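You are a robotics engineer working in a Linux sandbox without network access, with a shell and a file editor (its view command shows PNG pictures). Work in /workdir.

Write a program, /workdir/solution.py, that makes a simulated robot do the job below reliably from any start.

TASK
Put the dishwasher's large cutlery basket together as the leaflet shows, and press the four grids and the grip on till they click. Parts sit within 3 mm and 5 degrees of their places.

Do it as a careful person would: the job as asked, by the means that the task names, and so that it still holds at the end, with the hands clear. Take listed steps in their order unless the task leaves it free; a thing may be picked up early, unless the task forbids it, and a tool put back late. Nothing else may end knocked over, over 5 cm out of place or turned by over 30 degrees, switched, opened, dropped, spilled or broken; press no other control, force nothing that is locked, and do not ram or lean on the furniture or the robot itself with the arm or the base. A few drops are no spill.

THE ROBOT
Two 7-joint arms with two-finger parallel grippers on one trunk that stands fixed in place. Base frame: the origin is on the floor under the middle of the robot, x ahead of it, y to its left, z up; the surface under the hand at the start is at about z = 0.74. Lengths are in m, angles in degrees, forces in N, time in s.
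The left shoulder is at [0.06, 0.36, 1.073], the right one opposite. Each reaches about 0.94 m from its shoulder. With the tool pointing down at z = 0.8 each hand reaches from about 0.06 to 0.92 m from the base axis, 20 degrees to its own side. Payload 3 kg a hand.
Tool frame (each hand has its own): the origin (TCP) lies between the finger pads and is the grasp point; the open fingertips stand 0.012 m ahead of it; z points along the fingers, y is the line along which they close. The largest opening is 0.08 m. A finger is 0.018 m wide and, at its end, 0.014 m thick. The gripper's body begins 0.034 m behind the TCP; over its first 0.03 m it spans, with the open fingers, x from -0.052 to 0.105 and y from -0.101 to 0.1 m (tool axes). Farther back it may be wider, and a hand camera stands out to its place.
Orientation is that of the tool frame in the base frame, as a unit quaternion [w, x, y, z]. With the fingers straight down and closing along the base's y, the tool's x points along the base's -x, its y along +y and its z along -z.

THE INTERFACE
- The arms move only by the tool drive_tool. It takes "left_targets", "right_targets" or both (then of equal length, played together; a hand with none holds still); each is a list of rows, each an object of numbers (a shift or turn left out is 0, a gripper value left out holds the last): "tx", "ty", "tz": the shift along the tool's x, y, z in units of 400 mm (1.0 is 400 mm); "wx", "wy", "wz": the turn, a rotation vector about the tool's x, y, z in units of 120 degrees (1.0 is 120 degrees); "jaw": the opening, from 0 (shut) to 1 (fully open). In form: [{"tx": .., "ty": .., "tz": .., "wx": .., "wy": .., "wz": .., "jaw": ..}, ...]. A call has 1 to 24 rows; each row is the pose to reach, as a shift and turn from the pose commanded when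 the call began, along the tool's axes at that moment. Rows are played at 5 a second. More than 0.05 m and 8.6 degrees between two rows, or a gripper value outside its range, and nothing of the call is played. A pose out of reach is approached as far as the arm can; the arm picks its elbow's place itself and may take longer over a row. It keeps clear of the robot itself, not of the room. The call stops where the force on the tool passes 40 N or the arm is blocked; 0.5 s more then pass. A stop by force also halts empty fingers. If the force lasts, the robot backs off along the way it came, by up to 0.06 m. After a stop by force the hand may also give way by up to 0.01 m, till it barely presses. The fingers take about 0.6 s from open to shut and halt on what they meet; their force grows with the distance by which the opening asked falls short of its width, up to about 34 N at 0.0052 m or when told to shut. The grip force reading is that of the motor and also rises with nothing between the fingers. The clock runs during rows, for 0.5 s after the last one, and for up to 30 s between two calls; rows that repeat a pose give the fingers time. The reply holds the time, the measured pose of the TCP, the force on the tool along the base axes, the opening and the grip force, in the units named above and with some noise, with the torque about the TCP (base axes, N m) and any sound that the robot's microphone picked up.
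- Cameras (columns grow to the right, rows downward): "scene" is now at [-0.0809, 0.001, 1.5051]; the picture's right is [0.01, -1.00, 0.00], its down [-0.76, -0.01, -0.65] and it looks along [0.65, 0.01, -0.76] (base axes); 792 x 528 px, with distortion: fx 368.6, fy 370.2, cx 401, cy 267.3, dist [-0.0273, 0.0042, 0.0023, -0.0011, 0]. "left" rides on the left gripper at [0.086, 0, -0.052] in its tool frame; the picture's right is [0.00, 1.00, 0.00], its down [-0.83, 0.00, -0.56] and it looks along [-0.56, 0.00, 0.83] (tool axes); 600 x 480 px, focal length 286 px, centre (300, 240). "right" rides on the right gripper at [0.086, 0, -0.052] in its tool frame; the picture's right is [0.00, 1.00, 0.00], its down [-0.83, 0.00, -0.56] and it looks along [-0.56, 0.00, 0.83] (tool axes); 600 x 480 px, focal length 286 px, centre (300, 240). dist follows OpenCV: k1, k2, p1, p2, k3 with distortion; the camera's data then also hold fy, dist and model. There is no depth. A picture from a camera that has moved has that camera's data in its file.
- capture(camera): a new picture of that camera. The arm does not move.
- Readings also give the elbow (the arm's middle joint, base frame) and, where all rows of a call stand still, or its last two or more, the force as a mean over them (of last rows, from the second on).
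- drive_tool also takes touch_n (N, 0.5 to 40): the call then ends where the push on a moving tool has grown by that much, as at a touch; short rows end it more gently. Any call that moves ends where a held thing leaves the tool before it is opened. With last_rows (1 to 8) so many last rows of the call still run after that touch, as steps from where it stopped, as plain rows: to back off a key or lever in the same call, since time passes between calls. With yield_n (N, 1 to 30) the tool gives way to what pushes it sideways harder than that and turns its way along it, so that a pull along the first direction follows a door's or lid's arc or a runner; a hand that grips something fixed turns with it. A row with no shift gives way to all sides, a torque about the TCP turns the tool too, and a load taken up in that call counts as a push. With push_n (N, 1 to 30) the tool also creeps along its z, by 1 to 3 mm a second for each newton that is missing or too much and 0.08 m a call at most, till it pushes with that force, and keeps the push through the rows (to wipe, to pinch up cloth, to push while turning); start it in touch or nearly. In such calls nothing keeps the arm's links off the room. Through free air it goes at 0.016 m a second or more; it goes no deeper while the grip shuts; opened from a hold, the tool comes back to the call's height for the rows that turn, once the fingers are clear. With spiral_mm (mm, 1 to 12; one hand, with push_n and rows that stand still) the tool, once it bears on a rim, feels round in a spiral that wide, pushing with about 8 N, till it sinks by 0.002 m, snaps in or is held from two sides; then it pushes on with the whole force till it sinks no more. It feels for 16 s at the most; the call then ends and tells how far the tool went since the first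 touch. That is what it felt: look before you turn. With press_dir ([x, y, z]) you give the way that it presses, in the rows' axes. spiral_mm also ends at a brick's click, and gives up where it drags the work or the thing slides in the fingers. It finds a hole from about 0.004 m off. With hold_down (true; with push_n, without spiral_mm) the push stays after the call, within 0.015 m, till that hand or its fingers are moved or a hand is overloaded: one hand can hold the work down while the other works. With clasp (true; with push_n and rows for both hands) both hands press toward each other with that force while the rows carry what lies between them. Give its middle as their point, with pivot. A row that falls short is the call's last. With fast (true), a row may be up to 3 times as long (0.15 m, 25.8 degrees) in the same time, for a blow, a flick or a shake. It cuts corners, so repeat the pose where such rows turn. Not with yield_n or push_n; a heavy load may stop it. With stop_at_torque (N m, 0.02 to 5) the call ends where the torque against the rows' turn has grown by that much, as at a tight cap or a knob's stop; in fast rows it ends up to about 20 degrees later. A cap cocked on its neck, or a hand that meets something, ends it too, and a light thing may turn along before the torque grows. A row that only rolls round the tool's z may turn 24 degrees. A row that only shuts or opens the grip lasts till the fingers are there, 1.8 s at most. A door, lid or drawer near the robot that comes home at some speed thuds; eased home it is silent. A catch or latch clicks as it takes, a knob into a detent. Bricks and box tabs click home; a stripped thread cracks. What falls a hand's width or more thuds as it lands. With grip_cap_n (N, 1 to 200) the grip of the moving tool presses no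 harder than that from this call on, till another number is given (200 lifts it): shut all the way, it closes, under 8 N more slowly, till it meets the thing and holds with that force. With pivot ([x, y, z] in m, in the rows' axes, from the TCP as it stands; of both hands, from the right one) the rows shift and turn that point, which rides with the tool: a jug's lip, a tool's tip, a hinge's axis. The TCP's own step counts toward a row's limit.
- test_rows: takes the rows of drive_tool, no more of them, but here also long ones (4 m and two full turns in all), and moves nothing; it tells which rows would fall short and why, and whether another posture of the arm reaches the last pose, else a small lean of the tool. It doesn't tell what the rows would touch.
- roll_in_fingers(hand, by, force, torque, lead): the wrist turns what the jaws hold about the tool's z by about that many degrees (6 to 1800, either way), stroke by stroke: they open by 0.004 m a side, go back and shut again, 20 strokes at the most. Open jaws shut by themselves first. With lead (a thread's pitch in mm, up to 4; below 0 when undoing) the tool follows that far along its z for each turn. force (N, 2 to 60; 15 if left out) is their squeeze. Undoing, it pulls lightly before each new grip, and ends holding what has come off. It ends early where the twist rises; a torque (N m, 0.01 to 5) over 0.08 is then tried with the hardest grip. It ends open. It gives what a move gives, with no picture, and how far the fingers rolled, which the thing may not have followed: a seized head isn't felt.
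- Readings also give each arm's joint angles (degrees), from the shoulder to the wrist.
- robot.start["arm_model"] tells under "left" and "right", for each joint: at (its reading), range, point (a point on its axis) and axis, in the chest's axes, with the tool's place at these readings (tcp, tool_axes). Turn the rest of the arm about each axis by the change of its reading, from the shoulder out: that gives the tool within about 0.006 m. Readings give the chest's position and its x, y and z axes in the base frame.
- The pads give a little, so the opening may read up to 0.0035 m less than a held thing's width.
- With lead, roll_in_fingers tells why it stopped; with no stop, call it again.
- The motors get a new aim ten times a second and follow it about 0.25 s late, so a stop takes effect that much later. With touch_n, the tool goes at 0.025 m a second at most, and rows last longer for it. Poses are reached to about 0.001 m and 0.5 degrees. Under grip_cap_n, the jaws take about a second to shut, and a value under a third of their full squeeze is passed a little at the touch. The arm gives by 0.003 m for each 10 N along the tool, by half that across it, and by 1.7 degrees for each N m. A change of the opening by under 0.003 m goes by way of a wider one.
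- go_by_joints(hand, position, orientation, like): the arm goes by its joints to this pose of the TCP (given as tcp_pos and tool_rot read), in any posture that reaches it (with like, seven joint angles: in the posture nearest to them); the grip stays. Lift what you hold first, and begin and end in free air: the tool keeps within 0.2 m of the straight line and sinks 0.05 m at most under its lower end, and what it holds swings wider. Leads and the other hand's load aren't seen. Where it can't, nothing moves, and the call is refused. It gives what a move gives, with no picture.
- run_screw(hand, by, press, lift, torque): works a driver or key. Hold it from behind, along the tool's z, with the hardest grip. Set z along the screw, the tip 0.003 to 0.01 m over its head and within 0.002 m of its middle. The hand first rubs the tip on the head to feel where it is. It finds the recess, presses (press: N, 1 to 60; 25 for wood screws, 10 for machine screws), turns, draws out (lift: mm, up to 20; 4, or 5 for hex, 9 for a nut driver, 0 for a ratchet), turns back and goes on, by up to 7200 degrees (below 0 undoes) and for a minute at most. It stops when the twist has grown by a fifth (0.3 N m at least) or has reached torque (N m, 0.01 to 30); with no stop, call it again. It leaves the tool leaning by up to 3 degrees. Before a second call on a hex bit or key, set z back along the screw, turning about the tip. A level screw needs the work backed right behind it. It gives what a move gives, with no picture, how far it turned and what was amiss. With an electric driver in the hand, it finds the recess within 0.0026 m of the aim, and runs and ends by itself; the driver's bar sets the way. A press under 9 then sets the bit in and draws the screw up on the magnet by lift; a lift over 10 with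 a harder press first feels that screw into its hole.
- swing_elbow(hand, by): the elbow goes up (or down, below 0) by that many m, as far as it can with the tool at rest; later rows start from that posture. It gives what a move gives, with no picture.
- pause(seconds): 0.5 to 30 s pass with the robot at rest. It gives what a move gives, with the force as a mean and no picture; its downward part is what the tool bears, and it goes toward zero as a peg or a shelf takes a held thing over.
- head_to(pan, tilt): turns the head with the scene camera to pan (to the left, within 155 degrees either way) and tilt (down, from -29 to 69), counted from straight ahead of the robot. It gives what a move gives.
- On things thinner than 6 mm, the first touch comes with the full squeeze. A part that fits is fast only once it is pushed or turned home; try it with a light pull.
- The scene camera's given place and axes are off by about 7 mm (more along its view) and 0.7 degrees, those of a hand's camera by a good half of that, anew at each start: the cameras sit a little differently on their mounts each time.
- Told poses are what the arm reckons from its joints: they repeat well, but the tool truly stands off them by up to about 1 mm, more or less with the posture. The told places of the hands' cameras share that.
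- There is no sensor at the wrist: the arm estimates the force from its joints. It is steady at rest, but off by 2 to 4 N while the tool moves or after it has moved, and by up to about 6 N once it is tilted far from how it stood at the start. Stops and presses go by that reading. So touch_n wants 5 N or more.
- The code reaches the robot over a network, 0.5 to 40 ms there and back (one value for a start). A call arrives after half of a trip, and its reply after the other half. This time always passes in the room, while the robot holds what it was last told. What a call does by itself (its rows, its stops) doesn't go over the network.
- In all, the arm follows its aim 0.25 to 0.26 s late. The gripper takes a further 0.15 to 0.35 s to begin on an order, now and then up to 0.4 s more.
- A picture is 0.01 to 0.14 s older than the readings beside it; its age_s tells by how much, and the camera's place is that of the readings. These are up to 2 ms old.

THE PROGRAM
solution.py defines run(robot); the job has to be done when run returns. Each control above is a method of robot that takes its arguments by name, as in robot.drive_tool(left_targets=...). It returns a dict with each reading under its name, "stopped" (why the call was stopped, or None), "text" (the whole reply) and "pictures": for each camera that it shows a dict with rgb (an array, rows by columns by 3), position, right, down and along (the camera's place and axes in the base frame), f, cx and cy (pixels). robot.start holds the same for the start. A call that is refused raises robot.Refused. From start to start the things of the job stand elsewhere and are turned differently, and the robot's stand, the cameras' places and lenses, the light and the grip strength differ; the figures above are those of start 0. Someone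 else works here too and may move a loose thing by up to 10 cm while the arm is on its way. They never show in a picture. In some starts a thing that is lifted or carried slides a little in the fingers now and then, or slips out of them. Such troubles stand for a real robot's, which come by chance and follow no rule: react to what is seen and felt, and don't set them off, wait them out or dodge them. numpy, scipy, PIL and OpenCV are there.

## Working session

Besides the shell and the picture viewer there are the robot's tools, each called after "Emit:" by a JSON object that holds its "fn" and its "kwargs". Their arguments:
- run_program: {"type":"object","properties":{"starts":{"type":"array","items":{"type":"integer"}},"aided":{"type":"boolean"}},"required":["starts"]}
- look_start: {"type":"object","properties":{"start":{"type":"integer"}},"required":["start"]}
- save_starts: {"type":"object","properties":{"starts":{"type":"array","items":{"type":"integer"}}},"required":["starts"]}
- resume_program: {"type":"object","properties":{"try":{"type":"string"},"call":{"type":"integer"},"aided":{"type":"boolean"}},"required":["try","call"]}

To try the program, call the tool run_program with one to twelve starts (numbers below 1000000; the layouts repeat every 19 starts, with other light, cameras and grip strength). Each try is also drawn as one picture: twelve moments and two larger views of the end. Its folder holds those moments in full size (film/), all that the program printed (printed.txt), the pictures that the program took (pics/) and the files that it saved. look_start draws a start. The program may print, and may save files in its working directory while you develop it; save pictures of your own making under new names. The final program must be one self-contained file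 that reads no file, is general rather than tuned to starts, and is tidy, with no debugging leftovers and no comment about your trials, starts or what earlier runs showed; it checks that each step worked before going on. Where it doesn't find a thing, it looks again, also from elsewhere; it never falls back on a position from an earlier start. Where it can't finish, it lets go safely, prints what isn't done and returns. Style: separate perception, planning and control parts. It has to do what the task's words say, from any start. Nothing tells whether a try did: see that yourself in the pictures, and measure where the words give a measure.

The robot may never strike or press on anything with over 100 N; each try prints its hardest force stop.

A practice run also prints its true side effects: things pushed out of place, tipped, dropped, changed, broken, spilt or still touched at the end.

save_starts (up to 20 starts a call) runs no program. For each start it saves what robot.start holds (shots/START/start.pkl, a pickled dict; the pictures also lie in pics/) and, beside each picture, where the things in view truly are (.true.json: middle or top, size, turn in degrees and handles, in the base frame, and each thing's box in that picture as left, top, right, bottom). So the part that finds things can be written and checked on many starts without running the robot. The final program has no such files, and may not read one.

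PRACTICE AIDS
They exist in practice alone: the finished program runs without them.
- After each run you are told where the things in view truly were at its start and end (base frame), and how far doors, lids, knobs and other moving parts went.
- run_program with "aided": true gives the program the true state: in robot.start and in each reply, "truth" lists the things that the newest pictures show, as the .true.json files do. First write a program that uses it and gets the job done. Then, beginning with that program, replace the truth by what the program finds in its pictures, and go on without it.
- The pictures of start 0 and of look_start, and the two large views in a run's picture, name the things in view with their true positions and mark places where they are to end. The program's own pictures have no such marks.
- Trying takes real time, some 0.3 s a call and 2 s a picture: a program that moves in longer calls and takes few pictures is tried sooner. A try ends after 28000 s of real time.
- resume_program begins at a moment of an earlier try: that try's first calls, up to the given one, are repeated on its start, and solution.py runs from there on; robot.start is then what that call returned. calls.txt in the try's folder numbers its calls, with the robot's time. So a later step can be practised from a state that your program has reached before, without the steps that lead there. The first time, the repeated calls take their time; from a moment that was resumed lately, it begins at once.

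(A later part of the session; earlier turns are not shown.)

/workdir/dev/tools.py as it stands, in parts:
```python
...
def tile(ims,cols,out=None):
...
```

Emit:
{"fn": "run_program", "kwargs": {"starts": [88,89,90,91,92,93,94,99,114,116,118,119], "aided": false}}

```text
start 88: the program ran to its end; ended at 1442 s after 638 calls; force stops 0; side effects: none; picture: runs/026_start88/film.png
truly, at the start (base frame, m): large cutlery basket middle [0.75, 0.207, 0.786], turned -68.0 degrees; handle wall middle [0.625, 0.528, 0.808], turned -96.0 degrees; small divider middle [0.724, 0.573, 0.788], turned -96.0 degrees; small divider middle [0.714, 0.464, 0.788], turned -96.0 degrees; small divider middle [0.819, 0.564, 0.788], turned -96.0 degrees; small divider middle [0.808, 0.454, 0.788], turned -96.0 degrees; spoon grid middle [0.81, -0.175, 0.756], turned 104.0 degrees; spoon grid middle [0.894, -0.284, 0.757], turned -166.0 degrees; spoon grid middle [0.538, -0.073, 0.752], turned -109.0 degrees; spoon grid middle [0.677, -0.329, 0.758], turned 97.0 degrees; handle grip middle [0.803, -0.037, 0.748], turned -92.0 degrees; parts tray middle [0.729, 0.517, 0.754], turned -96.0 degrees; parts tray middle [0.775, -0.225, 0.746], turned -90.0 degrees
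truly, at the end (base frame, m): large cutlery basket middle [0.756, 0.185, 0.786], turned -67.0 degrees; handle wall middle [0.756, 0.185, 0.808], turned 113.0 degrees; small divider middle [0.799, 0.162, 0.788], turned -157.0 degrees; small divider middle [0.741, 0.138, 0.788], turned -157.0 degrees; small divider middle [0.713, 0.207, 0.788], turned -157.0 degrees; small divider middle [0.77, 0.231, 0.788], turned -157.0 degrees; spoon grid middle [0.756, 0.265, 0.838], turned -68.0 degrees; spoon grid middle [0.698, 0.241, 0.838], turned -67.0 degrees; spoon grid middle [0.813, 0.129, 0.838], turned -67.0 degrees; spoon grid middle [0.755, 0.104, 0.838], turned -68.0 degrees; handle grip middle [0.756, 0.185, 0.87], turned 113.0 degrees
truly, parts that move: teal mailer left inner wall turns from 90 (shut) to 0 (open) degrees: 0 at the start, 0 to 0 on the way, 0 at the end
Trying again: the handle wall can't be lined up with its seat.
Trying again: the handle wall can't be lined up with its seat.
Trying again: the handle wall can't be lined up with its seat.
Trying again: the handle wall can't be lined up with its seat.
Trying again: the handle wall can't be lined up with its seat.
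Trying again: the handle wall can't be lined up with its seat.
Trying again: the handle wall can't be lined up with its seat.
The basket is put together.

start 89: the program ran to its end; ended at 495 s after 301 calls; force stops 0; side effects: none; picture: runs/026_start89/film.png
truly, at the start (base frame, m): large cutlery basket middle [0.596, 0.09, 0.786], turned -8.0 degrees; handle wall middle [0.568, 0.477, 0.808], turned -94.0 degrees; small divider middle [0.666, 0.526, 0.788], turned -94.0 degrees; small divider middle [0.659, 0.416, 0.788], turned -94.0 degrees; small divider middle [0.761, 0.519, 0.788], turned -94.0 degrees; small divider middle [0.754, 0.41, 0.788], turned -94.0 degrees; spoon grid middle [0.575, -0.126, 0.755], turned -62.0 degrees; spoon grid middle [0.678, -0.057, 0.752], turned 7.0 degrees; spoon grid middle [0.759, -0.367, 0.756], turned -112.0 degrees; spoon grid middle [0.582, -0.442, 0.756], turned 178.0 degrees; handle grip middle [0.558, -0.328, 0.752], turned -167.0 degrees; parts tray middle [0.673, -0.295, 0.746], turned -90.0 degrees; parts tray middle [0.673, 0.47, 0.754], turned -94.0 degrees
truly, at the end (base frame, m): large cutlery basket middle [0.595, 0.089, 0.786], turned -8.0 degrees; handle wall middle [0.595, 0.09, 0.808], turned 172.0 degrees; small divider middle [0.628, 0.053, 0.788], turned 82.0 degrees; small divider middle [0.636, 0.116, 0.788], turned -98.0 degrees; small divider middle [0.562, 0.125, 0.788], turned 83.0 degrees; small divider middle [0.554, 0.063, 0.788], turned -98.0 degrees; spoon grid middle [0.664, 0.048, 0.838], turned 173.0 degrees; spoon grid middle [0.518, 0.068, 0.838], turned -8.0 degrees; spoon grid middle [0.526, 0.13, 0.838], turned 172.0 degrees; spoon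 grid middle [0.672, 0.111, 0.838], turned -7.0 degrees; handle grip middle [0.595, 0.09, 0.87], turned 172.0 degrees; dish soap bar middle [0.605, -0.65, 0.748], turned -87.0 degrees; parts tray middle [0.672, 0.47, 0.754], turned -94.0 degrees
truly, parts that move: door lever turns from 0 (shut) to 40 (open) degrees: -0 at the start, -0 to -0 on the way, -0 at the end; teal mailer left inner wall turns from 90 (shut) to 0 (open) degrees: 0 at the start, 0 to 0 on the way, 0 at the end; teal mailer left wall top turns from 90 (shut) to 0 (open) degrees: 0 at the start, 0 to 0 on the way, 0 at the end
The basket is put together.

start 90: the program ran to its end; ended at 785 s after 368 calls; force stops 0; side effects: none; picture: runs/026_start90/film.png
truly, at the start (base frame, m): large cutlery basket middle [0.645, 0.187, 0.786], turned -93.0 degrees; handle wall middle [0.592, 0.484, 0.808], turned -88.0 degrees; small divider middle [0.684, 0.543, 0.788], turned -88.0 degrees; small divider middle [0.689, 0.433, 0.788], turned -88.0 degrees; small divider middle [0.779, 0.547, 0.788], turned -88.0 degrees; small divider middle [0.784, 0.437, 0.788], turned -88.0 degrees; spoon grid middle [0.755, -0.203, 0.757], turned -97.0 degrees; spoon grid middle [0.54, 0.0, 0.752], turned 86.0 degrees; spoon grid middle [0.65, -0.298, 0.756], turned -11.0 degrees; spoon grid middle [0.694, -0.008, 0.752], turned 96.0 degrees; handle grip middle [0.428, -0.04, 0.748], turned 2.0 degrees; parts tray middle [0.632, -0.255, 0.746], turned -83.0 degrees
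truly, at the end (base frame, m): large cutlery basket middle [0.645, 0.188, 0.786], turned -93.0 degrees; handle wall middle [0.645, 0.188, 0.808], turned 87.0 degrees; small divider middle [0.679, 0.223, 0.788], turned 178.0 degrees; small divider middle [0.675, 0.149, 0.788], turned -3.0 degrees; small divider middle [0.615, 0.226, 0.788], turned 177.0 degrees; small divider middle [0.612, 0.152, 0.788], turned -3.0 degrees; spoon grid middle [0.617, 0.263, 0.838], turned 87.0 degrees; spoon grid middle [0.61, 0.116, 0.838], turned 87.0 degrees; spoon grid middle [0.673, 0.113, 0.838], turned 87.0 degrees; spoon grid middle [0.68, 0.26, 0.838], turned -94.0 degrees; handle grip middle [0.645, 0.188, 0.87], turned -93.0 degrees; dish soap bar middle [0.605, -0.6, 0.748], turned -87.0 degrees; teal mailer left inner wall middle [0.481, -0.761, 0.741], turned to 0.0 degrees (shut 90.0, open 0.0)
truly, parts that move: teal mailer left inner wall turns from 90 (shut) to 0 (open) degrees: 0 at the start, 0 to 0 on the way, 0 at the end; door lever turns from 0 (shut) to 40 (open) degrees: -0 at the start, -0 to -0 on the way, -0 at the end
Trying again: the right camera's views of the basket don't agree.
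The basket is put together.

start 91: the program ran to its end; ended at 595 s after 349 calls; force stops 0; side effects: none; picture: runs/026_start91/film.png
truly, at the start (base frame, m): large cutlery basket middle [0.654, 0.111, 0.786], turned -98.0 degrees; handle wall middle [0.599, 0.456, 0.808], turned -81.0 degrees; small divider middle [0.684, 0.526, 0.788], turned -81.0 degrees; small divider middle [0.702, 0.417, 0.788], turned -81.0 degrees; small divider middle [0.778, 0.541, 0.788], turned -81.0 degrees; small divider middle [0.795, 0.432, 0.788], turned -81.0 degrees; spoon grid middle [0.59, -0.261, 0.756], turned 15.0 degrees; spoon grid middle [0.475, 0.097, 0.752], turned 43.0 degrees; spoon grid middle [0.643, -0.134, 0.756], turned -78.0 degrees; spoon grid middle [0.599, -0.348, 0.756], turned -87.0 degrees; handle grip middle [0.803, -0.351, 0.752], turned -156.0 degrees; parts tray middle [0.703, 0.473, 0.754], turned -81.0 degrees; parts tray middle [0.692, -0.286, 0.746], turned -87.0 degrees
truly, at the end (base frame, m): large cutlery basket middle [0.646, 0.082, 0.786], turned -99.0 degrees; handle wall middle [0.645, 0.082, 0.808], turned -99.0 degrees; small divider middle [0.62, 0.123, 0.788], turned -9.0 degrees; small divider middle [0.671, 0.041, 0.788], turned -9.0 degrees; small divider middle [0.682, 0.114, 0.788], turned -9.0 degrees; small divider middle [0.609, 0.05, 0.788], turned -9.0 degrees; spoon grid middle [0.666, 0.004, 0.838], turned 81.0 degrees; spoon grid middle [0.626, 0.16, 0.838], turned -99.0 degrees; spoon grid middle [0.603, 0.014, 0.838], turned -98.0 degrees; spoon grid middle [0.688, 0.15, 0.838], turned -98.0 degrees; handle grip middle [0.645, 0.082, 0.87], turned -98.0 degrees; dish soap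 bar middle [0.605, -0.65, 0.748], turned -87.0 degrees
truly, parts that move: door lever turns from 0 (shut) to 40 (open) degrees: -0 at the start, -0 to -0 on the way, -0 at the end
Trying again: the handle wall can't be lined up with its seat.
The basket is put together.

start 92: the program ran to its end; ended at 492 s after 300 calls; force stops 0; side effects: none; picture: runs/026_start92/film.png
truly, at the start (base frame, m): large cutlery basket middle [0.504, 0.062, 0.786], turned -149.0 degrees; handle wall middle [0.603, 0.337, 0.808], turned -87.0 degrees; small divider middle [0.695, 0.397, 0.788], turned -87.0 degrees; small divider middle [0.701, 0.287, 0.788], turned -87.0 degrees; small divider middle [0.789, 0.402, 0.788], turned -87.0 degrees; small divider middle [0.795, 0.292, 0.788], turned -87.0 degrees; spoon grid middle [0.618, -0.506, 0.758], turned 142.0 degrees; spoon grid middle [0.651, -0.191, 0.752], turned 177.0 degrees; spoon grid middle [0.799, -0.426, 0.757], turned 165.0 degrees; spoon grid middle [0.417, -0.19, 0.752], turned -162.0 degrees; handle grip middle [0.596, -0.345, 0.752], turned 132.0 degrees; parts tray middle [0.708, 0.343, 0.754], turned -87.0 degrees; parts tray middle [0.675, -0.375, 0.746], turned -90.0 degrees; cutlery basket leaflet middle [0.92, -0.025, 0.873], turned -90.0 degrees
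truly, at the end (base frame, m): large cutlery basket middle [0.503, 0.062, 0.786], turned -148.0 degrees; handle wall middle [0.503, 0.062, 0.808], turned 32.0 degrees; small divider middle [0.55, 0.055, 0.788], turned -59.0 degrees; small divider middle [0.488, 0.015, 0.788], turned -58.0 degrees; small divider middle [0.517, 0.108, 0.788], turned -58.0 degrees; small divider middle [0.455, 0.069, 0.788], turned -58.0 degrees; spoon grid middle [0.549, 0.127, 0.838], turned -148.0 degrees; spoon grid middle [0.582, 0.074, 0.838], turned -148.0 degrees; spoon grid middle [0.423, 0.05, 0.838], turned -148.0 degrees; spoon grid middle [0.456, -0.004, 0.838], turned -148.0 degrees; handle grip middle [0.503, 0.062, 0.87], turned -148.0 degrees
truly, parts that move: door lever turns from 0 (shut) to 40 (open) degrees: -0 at the start, -0 to -0 on the way, -0 at the end; teal mailer left inner wall turns from 90 (shut) to 0 (open) degrees: 0 at the start, 0 to 0 on the way, 0 at the end
The basket is put together.

start 93: the program ran to its end; ended at 519 s after 289 calls; force stops 0; side effects: none; picture: runs/026_start93/film.png
truly, at the start (base frame, m): large cutlery basket middle [0.442, 0.047, 0.786], turned 101.0 degrees; handle wall middle [0.549, 0.483, 0.808], turned -102.0 degrees; small divider middle [0.653, 0.516, 0.788], turned -102.0 degrees; small divider middle [0.63, 0.409, 0.788], turned -102.0 degrees; small divider middle [0.746, 0.497, 0.788], turned -102.0 degrees; small divider middle [0.723, 0.389, 0.788], turned -102.0 degrees; spoon grid middle [0.756, -0.05, 0.752], turned -177.0 degrees; spoon grid middle [0.641, 0.068, 0.752], turned 50.0 degrees; spoon grid middle [0.714, -0.24, 0.757], turned -154.0 degrees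; spoon grid middle [0.558, -0.331, 0.757], turned -139.0 degrees; handle grip middle [0.772, -0.399, 0.752], turned 15.0 degrees; parts tray middle [0.691, -0.319, 0.746], turned -107.0 degrees; parts tray middle [0.651, 0.461, 0.754], turned -102.0 degrees
truly, at the end (base frame, m): large cutlery basket middle [0.438, 0.046, 0.786], turned 101.0 degrees; handle wall middle [0.438, 0.046, 0.808], turned 101.0 degrees; small divider middle [0.476, 0.016, 0.788], turned -169.0 degrees; small divider middle [0.461, 0.089, 0.788], turned -169.0 degrees; small divider middle [0.415, 0.004, 0.788], turned -169.0 degrees; small divider middle [0.4, 0.076, 0.788], turned -169.0 degrees; spoon grid middle [0.393, 0.112, 0.838], turned -79.0 degrees; spoon grid middle [0.484, -0.02, 0.838], turned 102.0 degrees; spoon grid middle [0.422, -0.032, 0.838], turned -79.0 degrees; spoon grid middle [0.454, 0.125, 0.838], turned -79.0 degrees; handle grip middle [0.438, 0.046, 0.87], turned 102.0 degrees; dish soap bar middle [0.605, -0.65, 0.748], turned -87.0 degrees; parts tray middle [0.651, 0.461, 0.754], turned -102.0 degrees
The basket is put together.

start 94: the program ran to its end; ended at 607 s after 347 calls; force stops 0; side effects: none; picture: runs/026_start94/film.png
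truly, at the start (base frame, m): large cutlery basket middle [0.545, 0.024, 0.786], turned 113.0 degrees; handle wall middle [0.546, 0.375, 0.808], turned -101.0 degrees; small divider middle [0.65, 0.411, 0.788], turned -101.0 degrees; small divider middle [0.629, 0.303, 0.788], turned -101.0 degrees; small divider middle [0.743, 0.393, 0.788], turned -101.0 degrees; small divider middle [0.722, 0.285, 0.788], turned -101.0 degrees; spoon grid middle [0.714, -0.141, 0.752], turned 78.0 degrees; spoon grid middle [0.545, -0.388, 0.758], turned 173.0 degrees; spoon grid middle [0.701, -0.506, 0.756], turned -87.0 degrees; spoon grid middle [0.797, -0.378, 0.756], turned -70.0 degrees; handle grip middle [0.816, -0.477, 0.752], turned -56.0 degrees; parts tray middle [0.684, -0.424, 0.746], turned -92.0 degrees; parts tray middle [0.649, 0.355, 0.754], turned -101.0 degrees
truly, at the end (base frame, m): large cutlery basket middle [0.544, 0.022, 0.786], turned 113.0 degrees; handle wall middle [0.544, 0.023, 0.808], turned 113.0 degrees; small divider middle [0.53, -0.024, 0.788], turned -156.0 degrees; small divider middle [0.588, 0.001, 0.788], turned 23.0 degrees; small divider middle [0.501, 0.044, 0.788], turned -156.0 degrees; small divider middle [0.558, 0.069, 0.788], turned 23.0 degrees; spoon grid middle [0.486, 0.078, 0.838], turned 113.0 degrees; spoon grid middle [0.602, -0.033, 0.838], turned -67.0 degrees; spoon grid middle [0.544, 0.103, 0.838], turned 113.0 degrees; spoon grid middle [0.544, -0.058, 0.838], turned 113.0 degrees; handle grip middle [0.544, 0.023, 0.87], turned -66.0 degrees
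Trying again: the grid slipped out of the right hand.
Trying again: the fingers didn't get hold of the grip.
Trying again: the fingers didn't get hold of the grip.
Trying again: the fingers didn't get hold of the grip.
The basket is put together.

start 99: the program ran to its end; ended at 556 s after 316 calls; force stops 0; side effects: none; picture: runs/026_start99/film.png
truly, at the start (base frame, m): large cutlery basket middle [0.679, -0.014, 0.786], turned -85.0 degrees; handle wall middle [0.528, 0.305, 0.808], turned -88.0 degrees; small divider middle [0.621, 0.364, 0.788], turned -88.0 degrees; small divider middle [0.625, 0.254, 0.788], turned -88.0 degrees; small divider middle [0.716, 0.368, 0.788], turned -88.0 degrees; small divider middle [0.72, 0.258, 0.788], turned -88.0 degrees; spoon grid middle [0.674, -0.243, 0.757], turned 67.0 degrees; spoon grid middle [0.476, 0.057, 0.752], turned -36.0 degrees; spoon grid middle [0.492, -0.315, 0.756], turned 96.0 degrees; spoon grid middle [0.653, -0.465, 0.758], turned 141.0 degrees; handle grip middle [0.522, -0.097, 0.748], turned -7.0 degrees; parts tray middle [0.633, 0.309, 0.754], turned -88.0 degrees; parts tray middle [0.675, -0.332, 0.746], turned -92.0 degrees
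truly, at the end (base frame, m): large cutlery basket middle [0.677, -0.014, 0.786], turned -85.0 degrees; handle wall middle [0.677, -0.015, 0.808], turned -85.0 degrees; small divider middle [0.705, 0.025, 0.788], turned 5.0 degrees; small divider middle [0.712, -0.049, 0.788], turned 5.0 degrees; small divider middle [0.642, 0.019, 0.788], turned 5.0 degrees; small divider middle [0.649, -0.054, 0.788], turned 5.0 degrees; spoon grid middle [0.653, -0.091, 0.838], turned 96.0 degrees; spoon grid middle [0.639, 0.056, 0.838], turned -85.0 degrees; spoon grid middle [0.702, 0.062, 0.838], turned 95.0 degrees; spoon grid middle [0.715, -0.085, 0.838], turned -85.0 degrees; handle grip middle [0.677, -0.015, 0.87], turned 95.0 degrees; dish soap bar middle [0.605, -0.7, 0.748], turned -87.0 degrees
truly, parts that move: teal mailer left inner wall turns from 90 (shut) to 0 (open) degrees: 0 at the start, 0 to 0 on the way, 0 at the end
The basket is put together.

start 114: the program ran to its end; ended at 580 s after 299 calls; force stops 0; side effects: none; picture: runs/026_start114/film.png
truly, at the start (base frame, m): large cutlery basket middle [0.533, 0.048, 0.786], turned -33.0 degrees; handle wall middle [0.534, 0.379, 0.808], turned -87.0 degrees; small divider middle [0.626, 0.439, 0.788], turned -87.0 degrees; small divider middle [0.631, 0.329, 0.788], turned -87.0 degrees; small divider middle [0.721, 0.444, 0.788], turned -87.0 degrees; small divider middle [0.726, 0.334, 0.788], turned -87.0 degrees; spoon grid middle [0.77, -0.174, 0.756], turned -93.0 degrees; spoon grid middle [0.688, -0.294, 0.756], turned 169.0 degrees; spoon grid middle [0.619, -0.386, 0.756], turned -7.0 degrees; spoon grid middle [0.489, -0.346, 0.756], turned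 5.0 degrees; handle grip middle [0.799, -0.321, 0.752], turned 29.0 degrees; parts tray middle [0.639, 0.385, 0.754], turned -87.0 degrees; parts tray middle [0.677, -0.327, 0.746], turned -89.0 degrees
truly, at the end (base frame, m): large cutlery basket middle [0.533, 0.046, 0.786], turned -34.0 degrees; handle wall middle [0.534, 0.046, 0.808], turned -34.0 degrees; small divider middle [0.486, 0.041, 0.788], turned -124.0 degrees; small divider middle [0.582, 0.052, 0.788], turned -123.0 degrees; small divider middle [0.52, 0.093, 0.788], turned -123.0 degrees; small divider middle [0.547, -0.001, 0.788], turned -124.0 degrees; spoon grid middle [0.455, 0.061, 0.838], turned 146.0 degrees; spoon grid middle [0.489, 0.113, 0.838], turned 147.0 degrees; spoon grid middle [0.577, -0.021, 0.838], turned 146.0 degrees; spoon grid middle [0.612, 0.032, 0.838], turned 146.0 degrees; handle grip middle [0.534, 0.046, 0.87], turned -34.0 degrees; dish soap bar middle [0.605, -0.7, 0.748], turned -87.0 degrees; parts tray middle [0.639, 0.385, 0.754], turned -87.0 degrees
The basket is put together.

start 116: the program ran to its end; ended at 541 s after 295 calls; force stops 0; side effects: none; picture: runs/026_start116/film.png
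truly, at the start (base frame, m): large cutlery basket middle [0.62, -0.025, 0.786], turned -161.0 degrees; handle wall middle [0.522, 0.282, 0.808], turned -85.0 degrees; small divider middle [0.612, 0.345, 0.788], turned -85.0 degrees; small divider middle [0.622, 0.236, 0.788], turned -85.0 degrees; small divider middle [0.707, 0.354, 0.788], turned -85.0 degrees; small divider middle [0.717, 0.244, 0.788], turned -85.0 degrees; spoon grid middle [0.533, -0.407, 0.758], turned 85.0 degrees; spoon grid middle [0.845, -0.447, 0.758], turned -56.0 degrees; spoon grid middle [0.476, -0.267, 0.752], turned -132.0 degrees; spoon grid middle [0.606, -0.522, 0.756], turned 42.0 degrees; handle grip middle [0.758, -0.55, 0.752], turned -142.0 degrees; parts tray middle [0.627, 0.291, 0.754], turned -85.0 degrees; parts tray middle [0.674, -0.461, 0.746], turned -93.0 degrees
truly, at the end (base frame, m): large cutlery basket middle [0.619, -0.026, 0.786], turned -161.0 degrees; handle wall middle [0.618, -0.027, 0.808], turned 19.0 degrees; small divider middle [0.664, -0.044, 0.788], turned -70.0 degrees; small divider middle [0.594, -0.068, 0.788], turned -71.0 degrees; small divider middle [0.643, 0.016, 0.788], turned -72.0 degrees; small divider middle [0.573, -0.008, 0.788], turned -72.0 degrees; spoon grid middle [0.699, -0.032, 0.838], turned 19.0 degrees; spoon grid middle [0.678, 0.027, 0.838], turned 19.0 degrees; spoon grid middle [0.559, -0.08, 0.838], turned -161.0 degrees; spoon grid middle [0.539, -0.02, 0.838], turned 19.0 degrees; handle grip middle [0.618, -0.027, 0.87], turned -161.0 degrees
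The basket is put together.

start 118: the program ran to its end; ended at 833 s after 405 calls; force stops 0; side effects: none; picture: runs/026_start118/film.png
truly, at the start (base frame, m): large cutlery basket middle [0.679, -0.015, 0.786], turned -85.0 degrees; handle wall middle [0.528, 0.304, 0.808], turned -88.0 degrees; small divider middle [0.621, 0.363, 0.788], turned -88.0 degrees; small divider middle [0.626, 0.253, 0.788], turned -88.0 degrees; small divider middle [0.716, 0.367, 0.788], turned -88.0 degrees; small divider middle [0.72, 0.257, 0.788], turned -88.0 degrees; spoon grid middle [0.674, -0.244, 0.757], turned 67.0 degrees; spoon grid middle [0.476, 0.057, 0.752], turned -36.0 degrees; spoon grid middle [0.492, -0.315, 0.756], turned 96.0 degrees; spoon grid middle [0.653, -0.465, 0.758], turned 141.0 degrees; handle grip middle [0.522, -0.097, 0.748], turned -7.0 degrees; parts tray middle [0.675, -0.333, 0.746], turned -92.0 degrees; parts tray middle [0.633, 0.309, 0.754], turned -88.0 degrees
truly, at the end (base frame, m): large cutlery basket middle [0.679, -0.016, 0.786], turned -85.0 degrees; handle wall middle [0.679, -0.016, 0.808], turned -85.0 degrees; small divider middle [0.707, 0.023, 0.788], turned 5.0 degrees; small divider middle [0.713, -0.05, 0.788], turned 5.0 degrees; small divider middle [0.644, 0.018, 0.788], turned 5.0 degrees; small divider middle [0.651, -0.056, 0.788], turned 5.0 degrees; spoon grid middle [0.654, -0.092, 0.838], turned 95.0 degrees; spoon grid middle [0.641, 0.055, 0.838], turned -86.0 degrees; spoon grid middle [0.704, 0.06, 0.838], turned 94.0 degrees; spoon grid middle [0.716, -0.087, 0.838], turned -85.0 degrees; handle grip middle [0.679, -0.016, 0.87], turned -86.0 degrees; dish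 soap bar middle [0.605, -0.7, 0.748], turned -87.0 degrees
truly, parts that move: teal mailer left inner wall turns from 90 (shut) to 0 (open) degrees: 0 at the start, 0 to 0 on the way, 0 at the end
Trying again: the grid can't be lined up with its seat.
Trying again: the grip slipped out of the left hand.
The basket is put together.

start 119: the program ran to its end; ended at 1492 s after 651 calls; force stops 0; side effects: none; picture: runs/026_start119/film.png
truly, at the start (base frame, m): large cutlery basket middle [0.463, 0.021, 0.786], turned -24.0 degrees; handle wall middle [0.566, 0.428, 0.808], turned -97.0 degrees; small divider middle [0.668, 0.471, 0.788], turned -97.0 degrees; small divider middle [0.653, 0.362, 0.788], turned -97.0 degrees; small divider middle [0.762, 0.458, 0.788], turned -97.0 degrees; small divider middle [0.748, 0.349, 0.788], turned -97.0 degrees; spoon grid middle [0.688, -0.338, 0.756], turned 164.0 degrees; spoon grid middle [0.756, -0.205, 0.758], turned 152.0 degrees; spoon grid middle [0.646, -0.169, 0.755], turned -141.0 degrees; spoon grid middle [0.72, -0.463, 0.758], turned -145.0 degrees; handle grip middle [0.581, -0.354, 0.752], turned 155.0 degrees; parts tray middle [0.683, -0.334, 0.746], turned -91.0 degrees
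truly, at the end (base frame, m): large cutlery basket middle [0.483, 0.008, 0.786], turned -23.0 degrees; handle wall middle [0.482, 0.009, 0.808], turned 157.0 degrees; small divider middle [0.529, 0.023, 0.788], turned 67.0 degrees; small divider middle [0.461, 0.052, 0.788], turned -113.0 degrees; small divider middle [0.505, -0.035, 0.788], turned 67.0 degrees; small divider middle [0.436, -0.007, 0.788], turned -113.0 degrees; spoon grid middle [0.563, 0.009, 0.838], turned -23.0 degrees; spoon grid middle [0.427, 0.066, 0.838], turned 157.0 degrees; spoon grid middle [0.403, 0.008, 0.838], turned 158.0 degrees; spoon grid middle [0.539, -0.049, 0.838], turned -22.0 degrees; handle grip middle [0.482, 0.009, 0.87], turned 158.0 degrees; dish soap bar middle [0.605, -0.7, 0.748], turned -87.0 degrees
Trying again: the handle wall can't be lined up with its seat.
Trying again: the handle wall can't be lined up with its seat.
Trying again: the handle wall can't be lined up with its seat.
Trying again: the handle wall can't be lined up with its seat.
Trying again: the handle wall can't be lined up with its seat.
Trying again: the handle wall can't be lined up with its seat.
The basket is put together.
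```

```bash
cd /workdir; sed -n 40,140p runs/026_start91/calls.txt | awk '{printf "%s:%s:%s ", $1,$2,substr($4,1,4)}'; echo; for s in 88 91 119; do ls runs/026_start$s/pics/*.png | xargs -n1 basename | sed 's/.png//' | head -60 | tr '\n' ' '; echo; done
```

```text
40:91.7:capt 41:93.8:test 42:96.1:driv 43:96.1:capt 44:98.9:test 45:100.3:driv 46:102.7:driv 47:103.8:driv 48:104.9:driv 49:104.9:test 50:108.6:driv 51:108.6:test 52:112.3:driv 53:112.3:capt 54:112.4:capt 55:118.3:test 56:121.2:driv 57:124.9:driv 58:126.0:driv 59:126.9:driv 60:127.0:test 61:128.2:driv 62:128.3:capt 63:128.3:capt 64:145.8:test 65:147.3:driv 66:147.3:capt 67:156.4:test 68:157.9:driv 69:158.0:test 70:159.5:driv 71:159.5:capt 72:159.5:capt 73:164.4:test 74:166.9:driv 75:166.9:capt 76:177.1:test 77:178.4:driv 78:178.4:test 79:180.1:driv 80:180.1:capt 81:180.1:capt 82:184.2:test 83:186.1:driv 84:186.1:test 85:190.0:driv 86:190.0:capt 87:190.0:capt 88:193.9:test 89:195.4:driv 90:195.5:test 91:198.4:driv 92:198.4:capt 93:198.4:capt 94:201.5:test 95:204.4:driv 96:209.5:driv 97:210.6:driv 98:211.7:driv 99:211.8:test 100:214.3:driv 101:214.3:capt 102:214.3:capt 103:227.8:test 104:231.8:driv 105:231.8:capt 106:237.3:test 107:239.5:driv 108:239.5:capt 109:240.2:test 110:242.6:driv 111:242.6:capt 112:243.7:test 113:245.2:driv 114:247.5:driv 115:248.4:driv 116:249.6:driv 117:249.6:test 118:253.5:driv 119:253.5:test 120:257.2:driv 121:257.2:capt 122:257.3:capt 123:260.5:test 124:263.4:driv 125:267.3:driv 126:268.4:driv 127:269.5:driv 128:269.6:test 129:273.8:driv 130:276.1:go_b 131:276.2:test 132:279.2:driv 133:279.2:capt 134:279.3:capt 135:280.9:test 136:283.9:driv 137:283.9:capt 138:284.5:test 139:286.8:driv 140:286.8:capt 
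000_left 000_right 000_scene 006_scene 010_right 017_left 021_right 027_right 030_right 034_left 038_left 044_left 048_left 052_left 056_left 060_left 073_right 074_left 084_right 085_left 089_right 095_right 096_left 100_right 105_right 106_left 110_right 116_right 117_left 121_right 127_right 128_left 131_right 137_right 138_left 141_right 147_right 148_left 151_right 157_right 158_left 161_right 165_right 170_right 171_left 174_right 178_right 181_right 187_right 188_left 191_right 197_right 198_left 201_right 206_right 207_left 211_right 216_right 217_left 220_right 
000_left 000_right 000_scene 006_scene 010_right 014_right 017_right 021_right 024_right 028_left 034_left 038_left 041_left 045_left 049_left 053_left 065_right 066_left 076_right 077_left 081_right 087_right 088_left 092_right 098_right 099_left 105_right 106_left 111_right 112_left 122_right 123_left 127_left 130_left 134_left 145_right 146_left 158_right 159_left 163_left 166_left 178_right 179_left 185_right 186_left 190_left 193_left 204_right 205_left 211_right 212_left 216_left 219_left 233_right 234_left 240_right 241_left 245_right 248_right 251_right 
000_left 000_right 000_scene 005_scene 009_right 013_right 016_right 020_right 023_right 027_left 033_left 037_left 040_left 044_left 048_left 052_left 064_right 065_left 075_right 076_left 080_right 086_right 087_left 092_right 098_right 099_left 103_right 109_right 110_left 114_right 119_right 120_left 124_right 129_right 130_left 134_right 137_right 141_right 146_right 150_right 153_right 156_right 162_right 163_left 166_right 171_right 172_left 177_right 185_right 186_left 189_right 195_right 196_left 200_right 205_right 206_left 209_right 214_right 215_left 219_right 
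```

View /workdir/runs/026_start88/film.png

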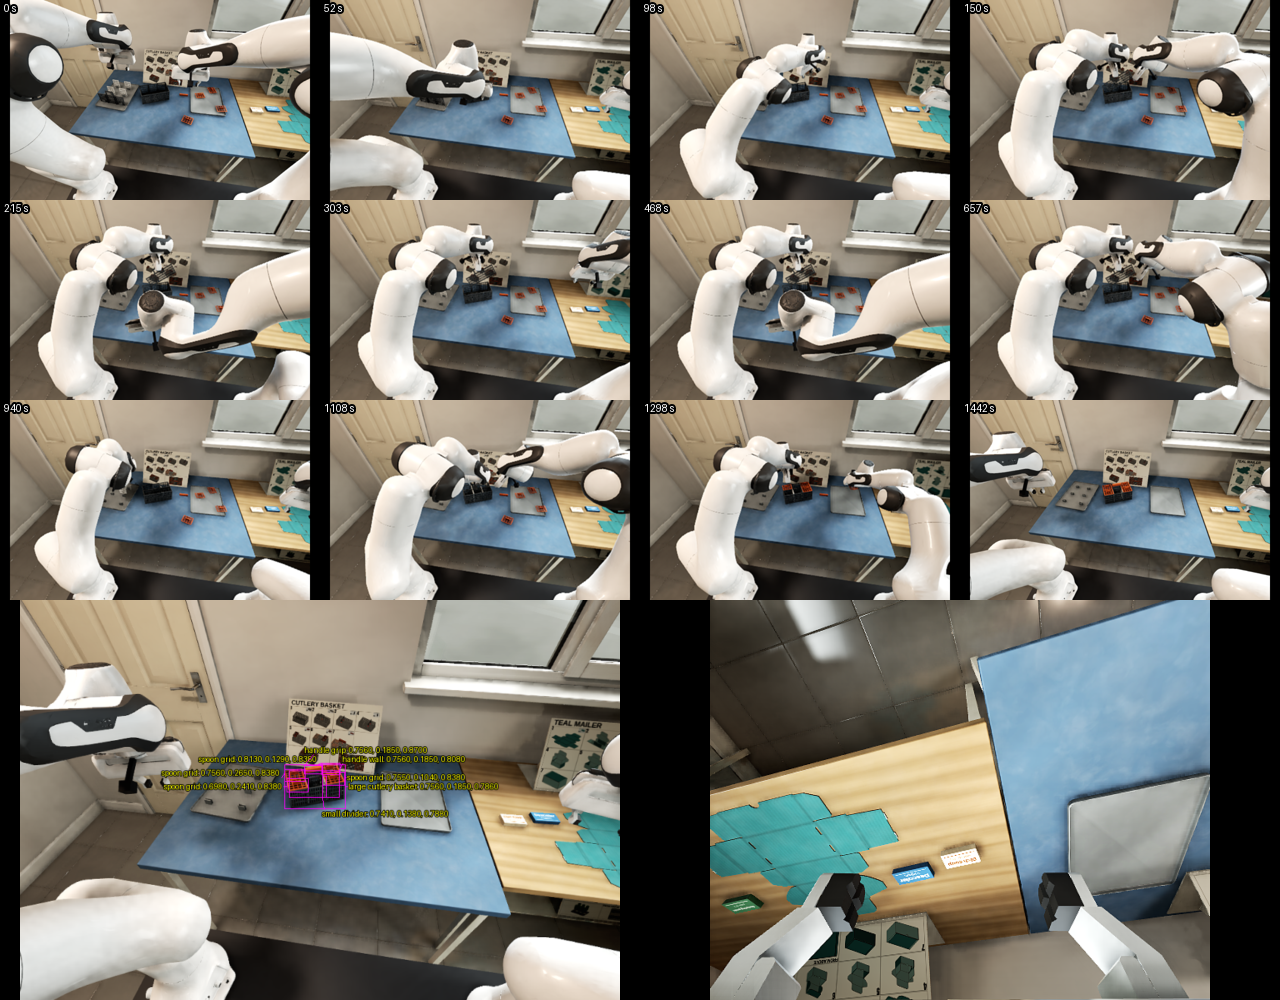

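```bash
cd /workdir/dev; python3 - <<'E'
from tools import *
ims=[]
for s,ns in ((88,'073_right 074_left 084_right 085_left'),(91,'065_right 066_left 076_right 077_left'),(119,'064_right 065_left 075_right 076_left')):
    d='/workdir/runs/026_start%d/pics/'%s
    ims+=[np.ascontiguousarray((255*(cv2.imread(d+n+'.png')/255.)**0.7).astype(np.uint8)[::-1,::-1]) for n in ns.split()]
tile(ims,4,'a')
E
```

```text
(no output)
```

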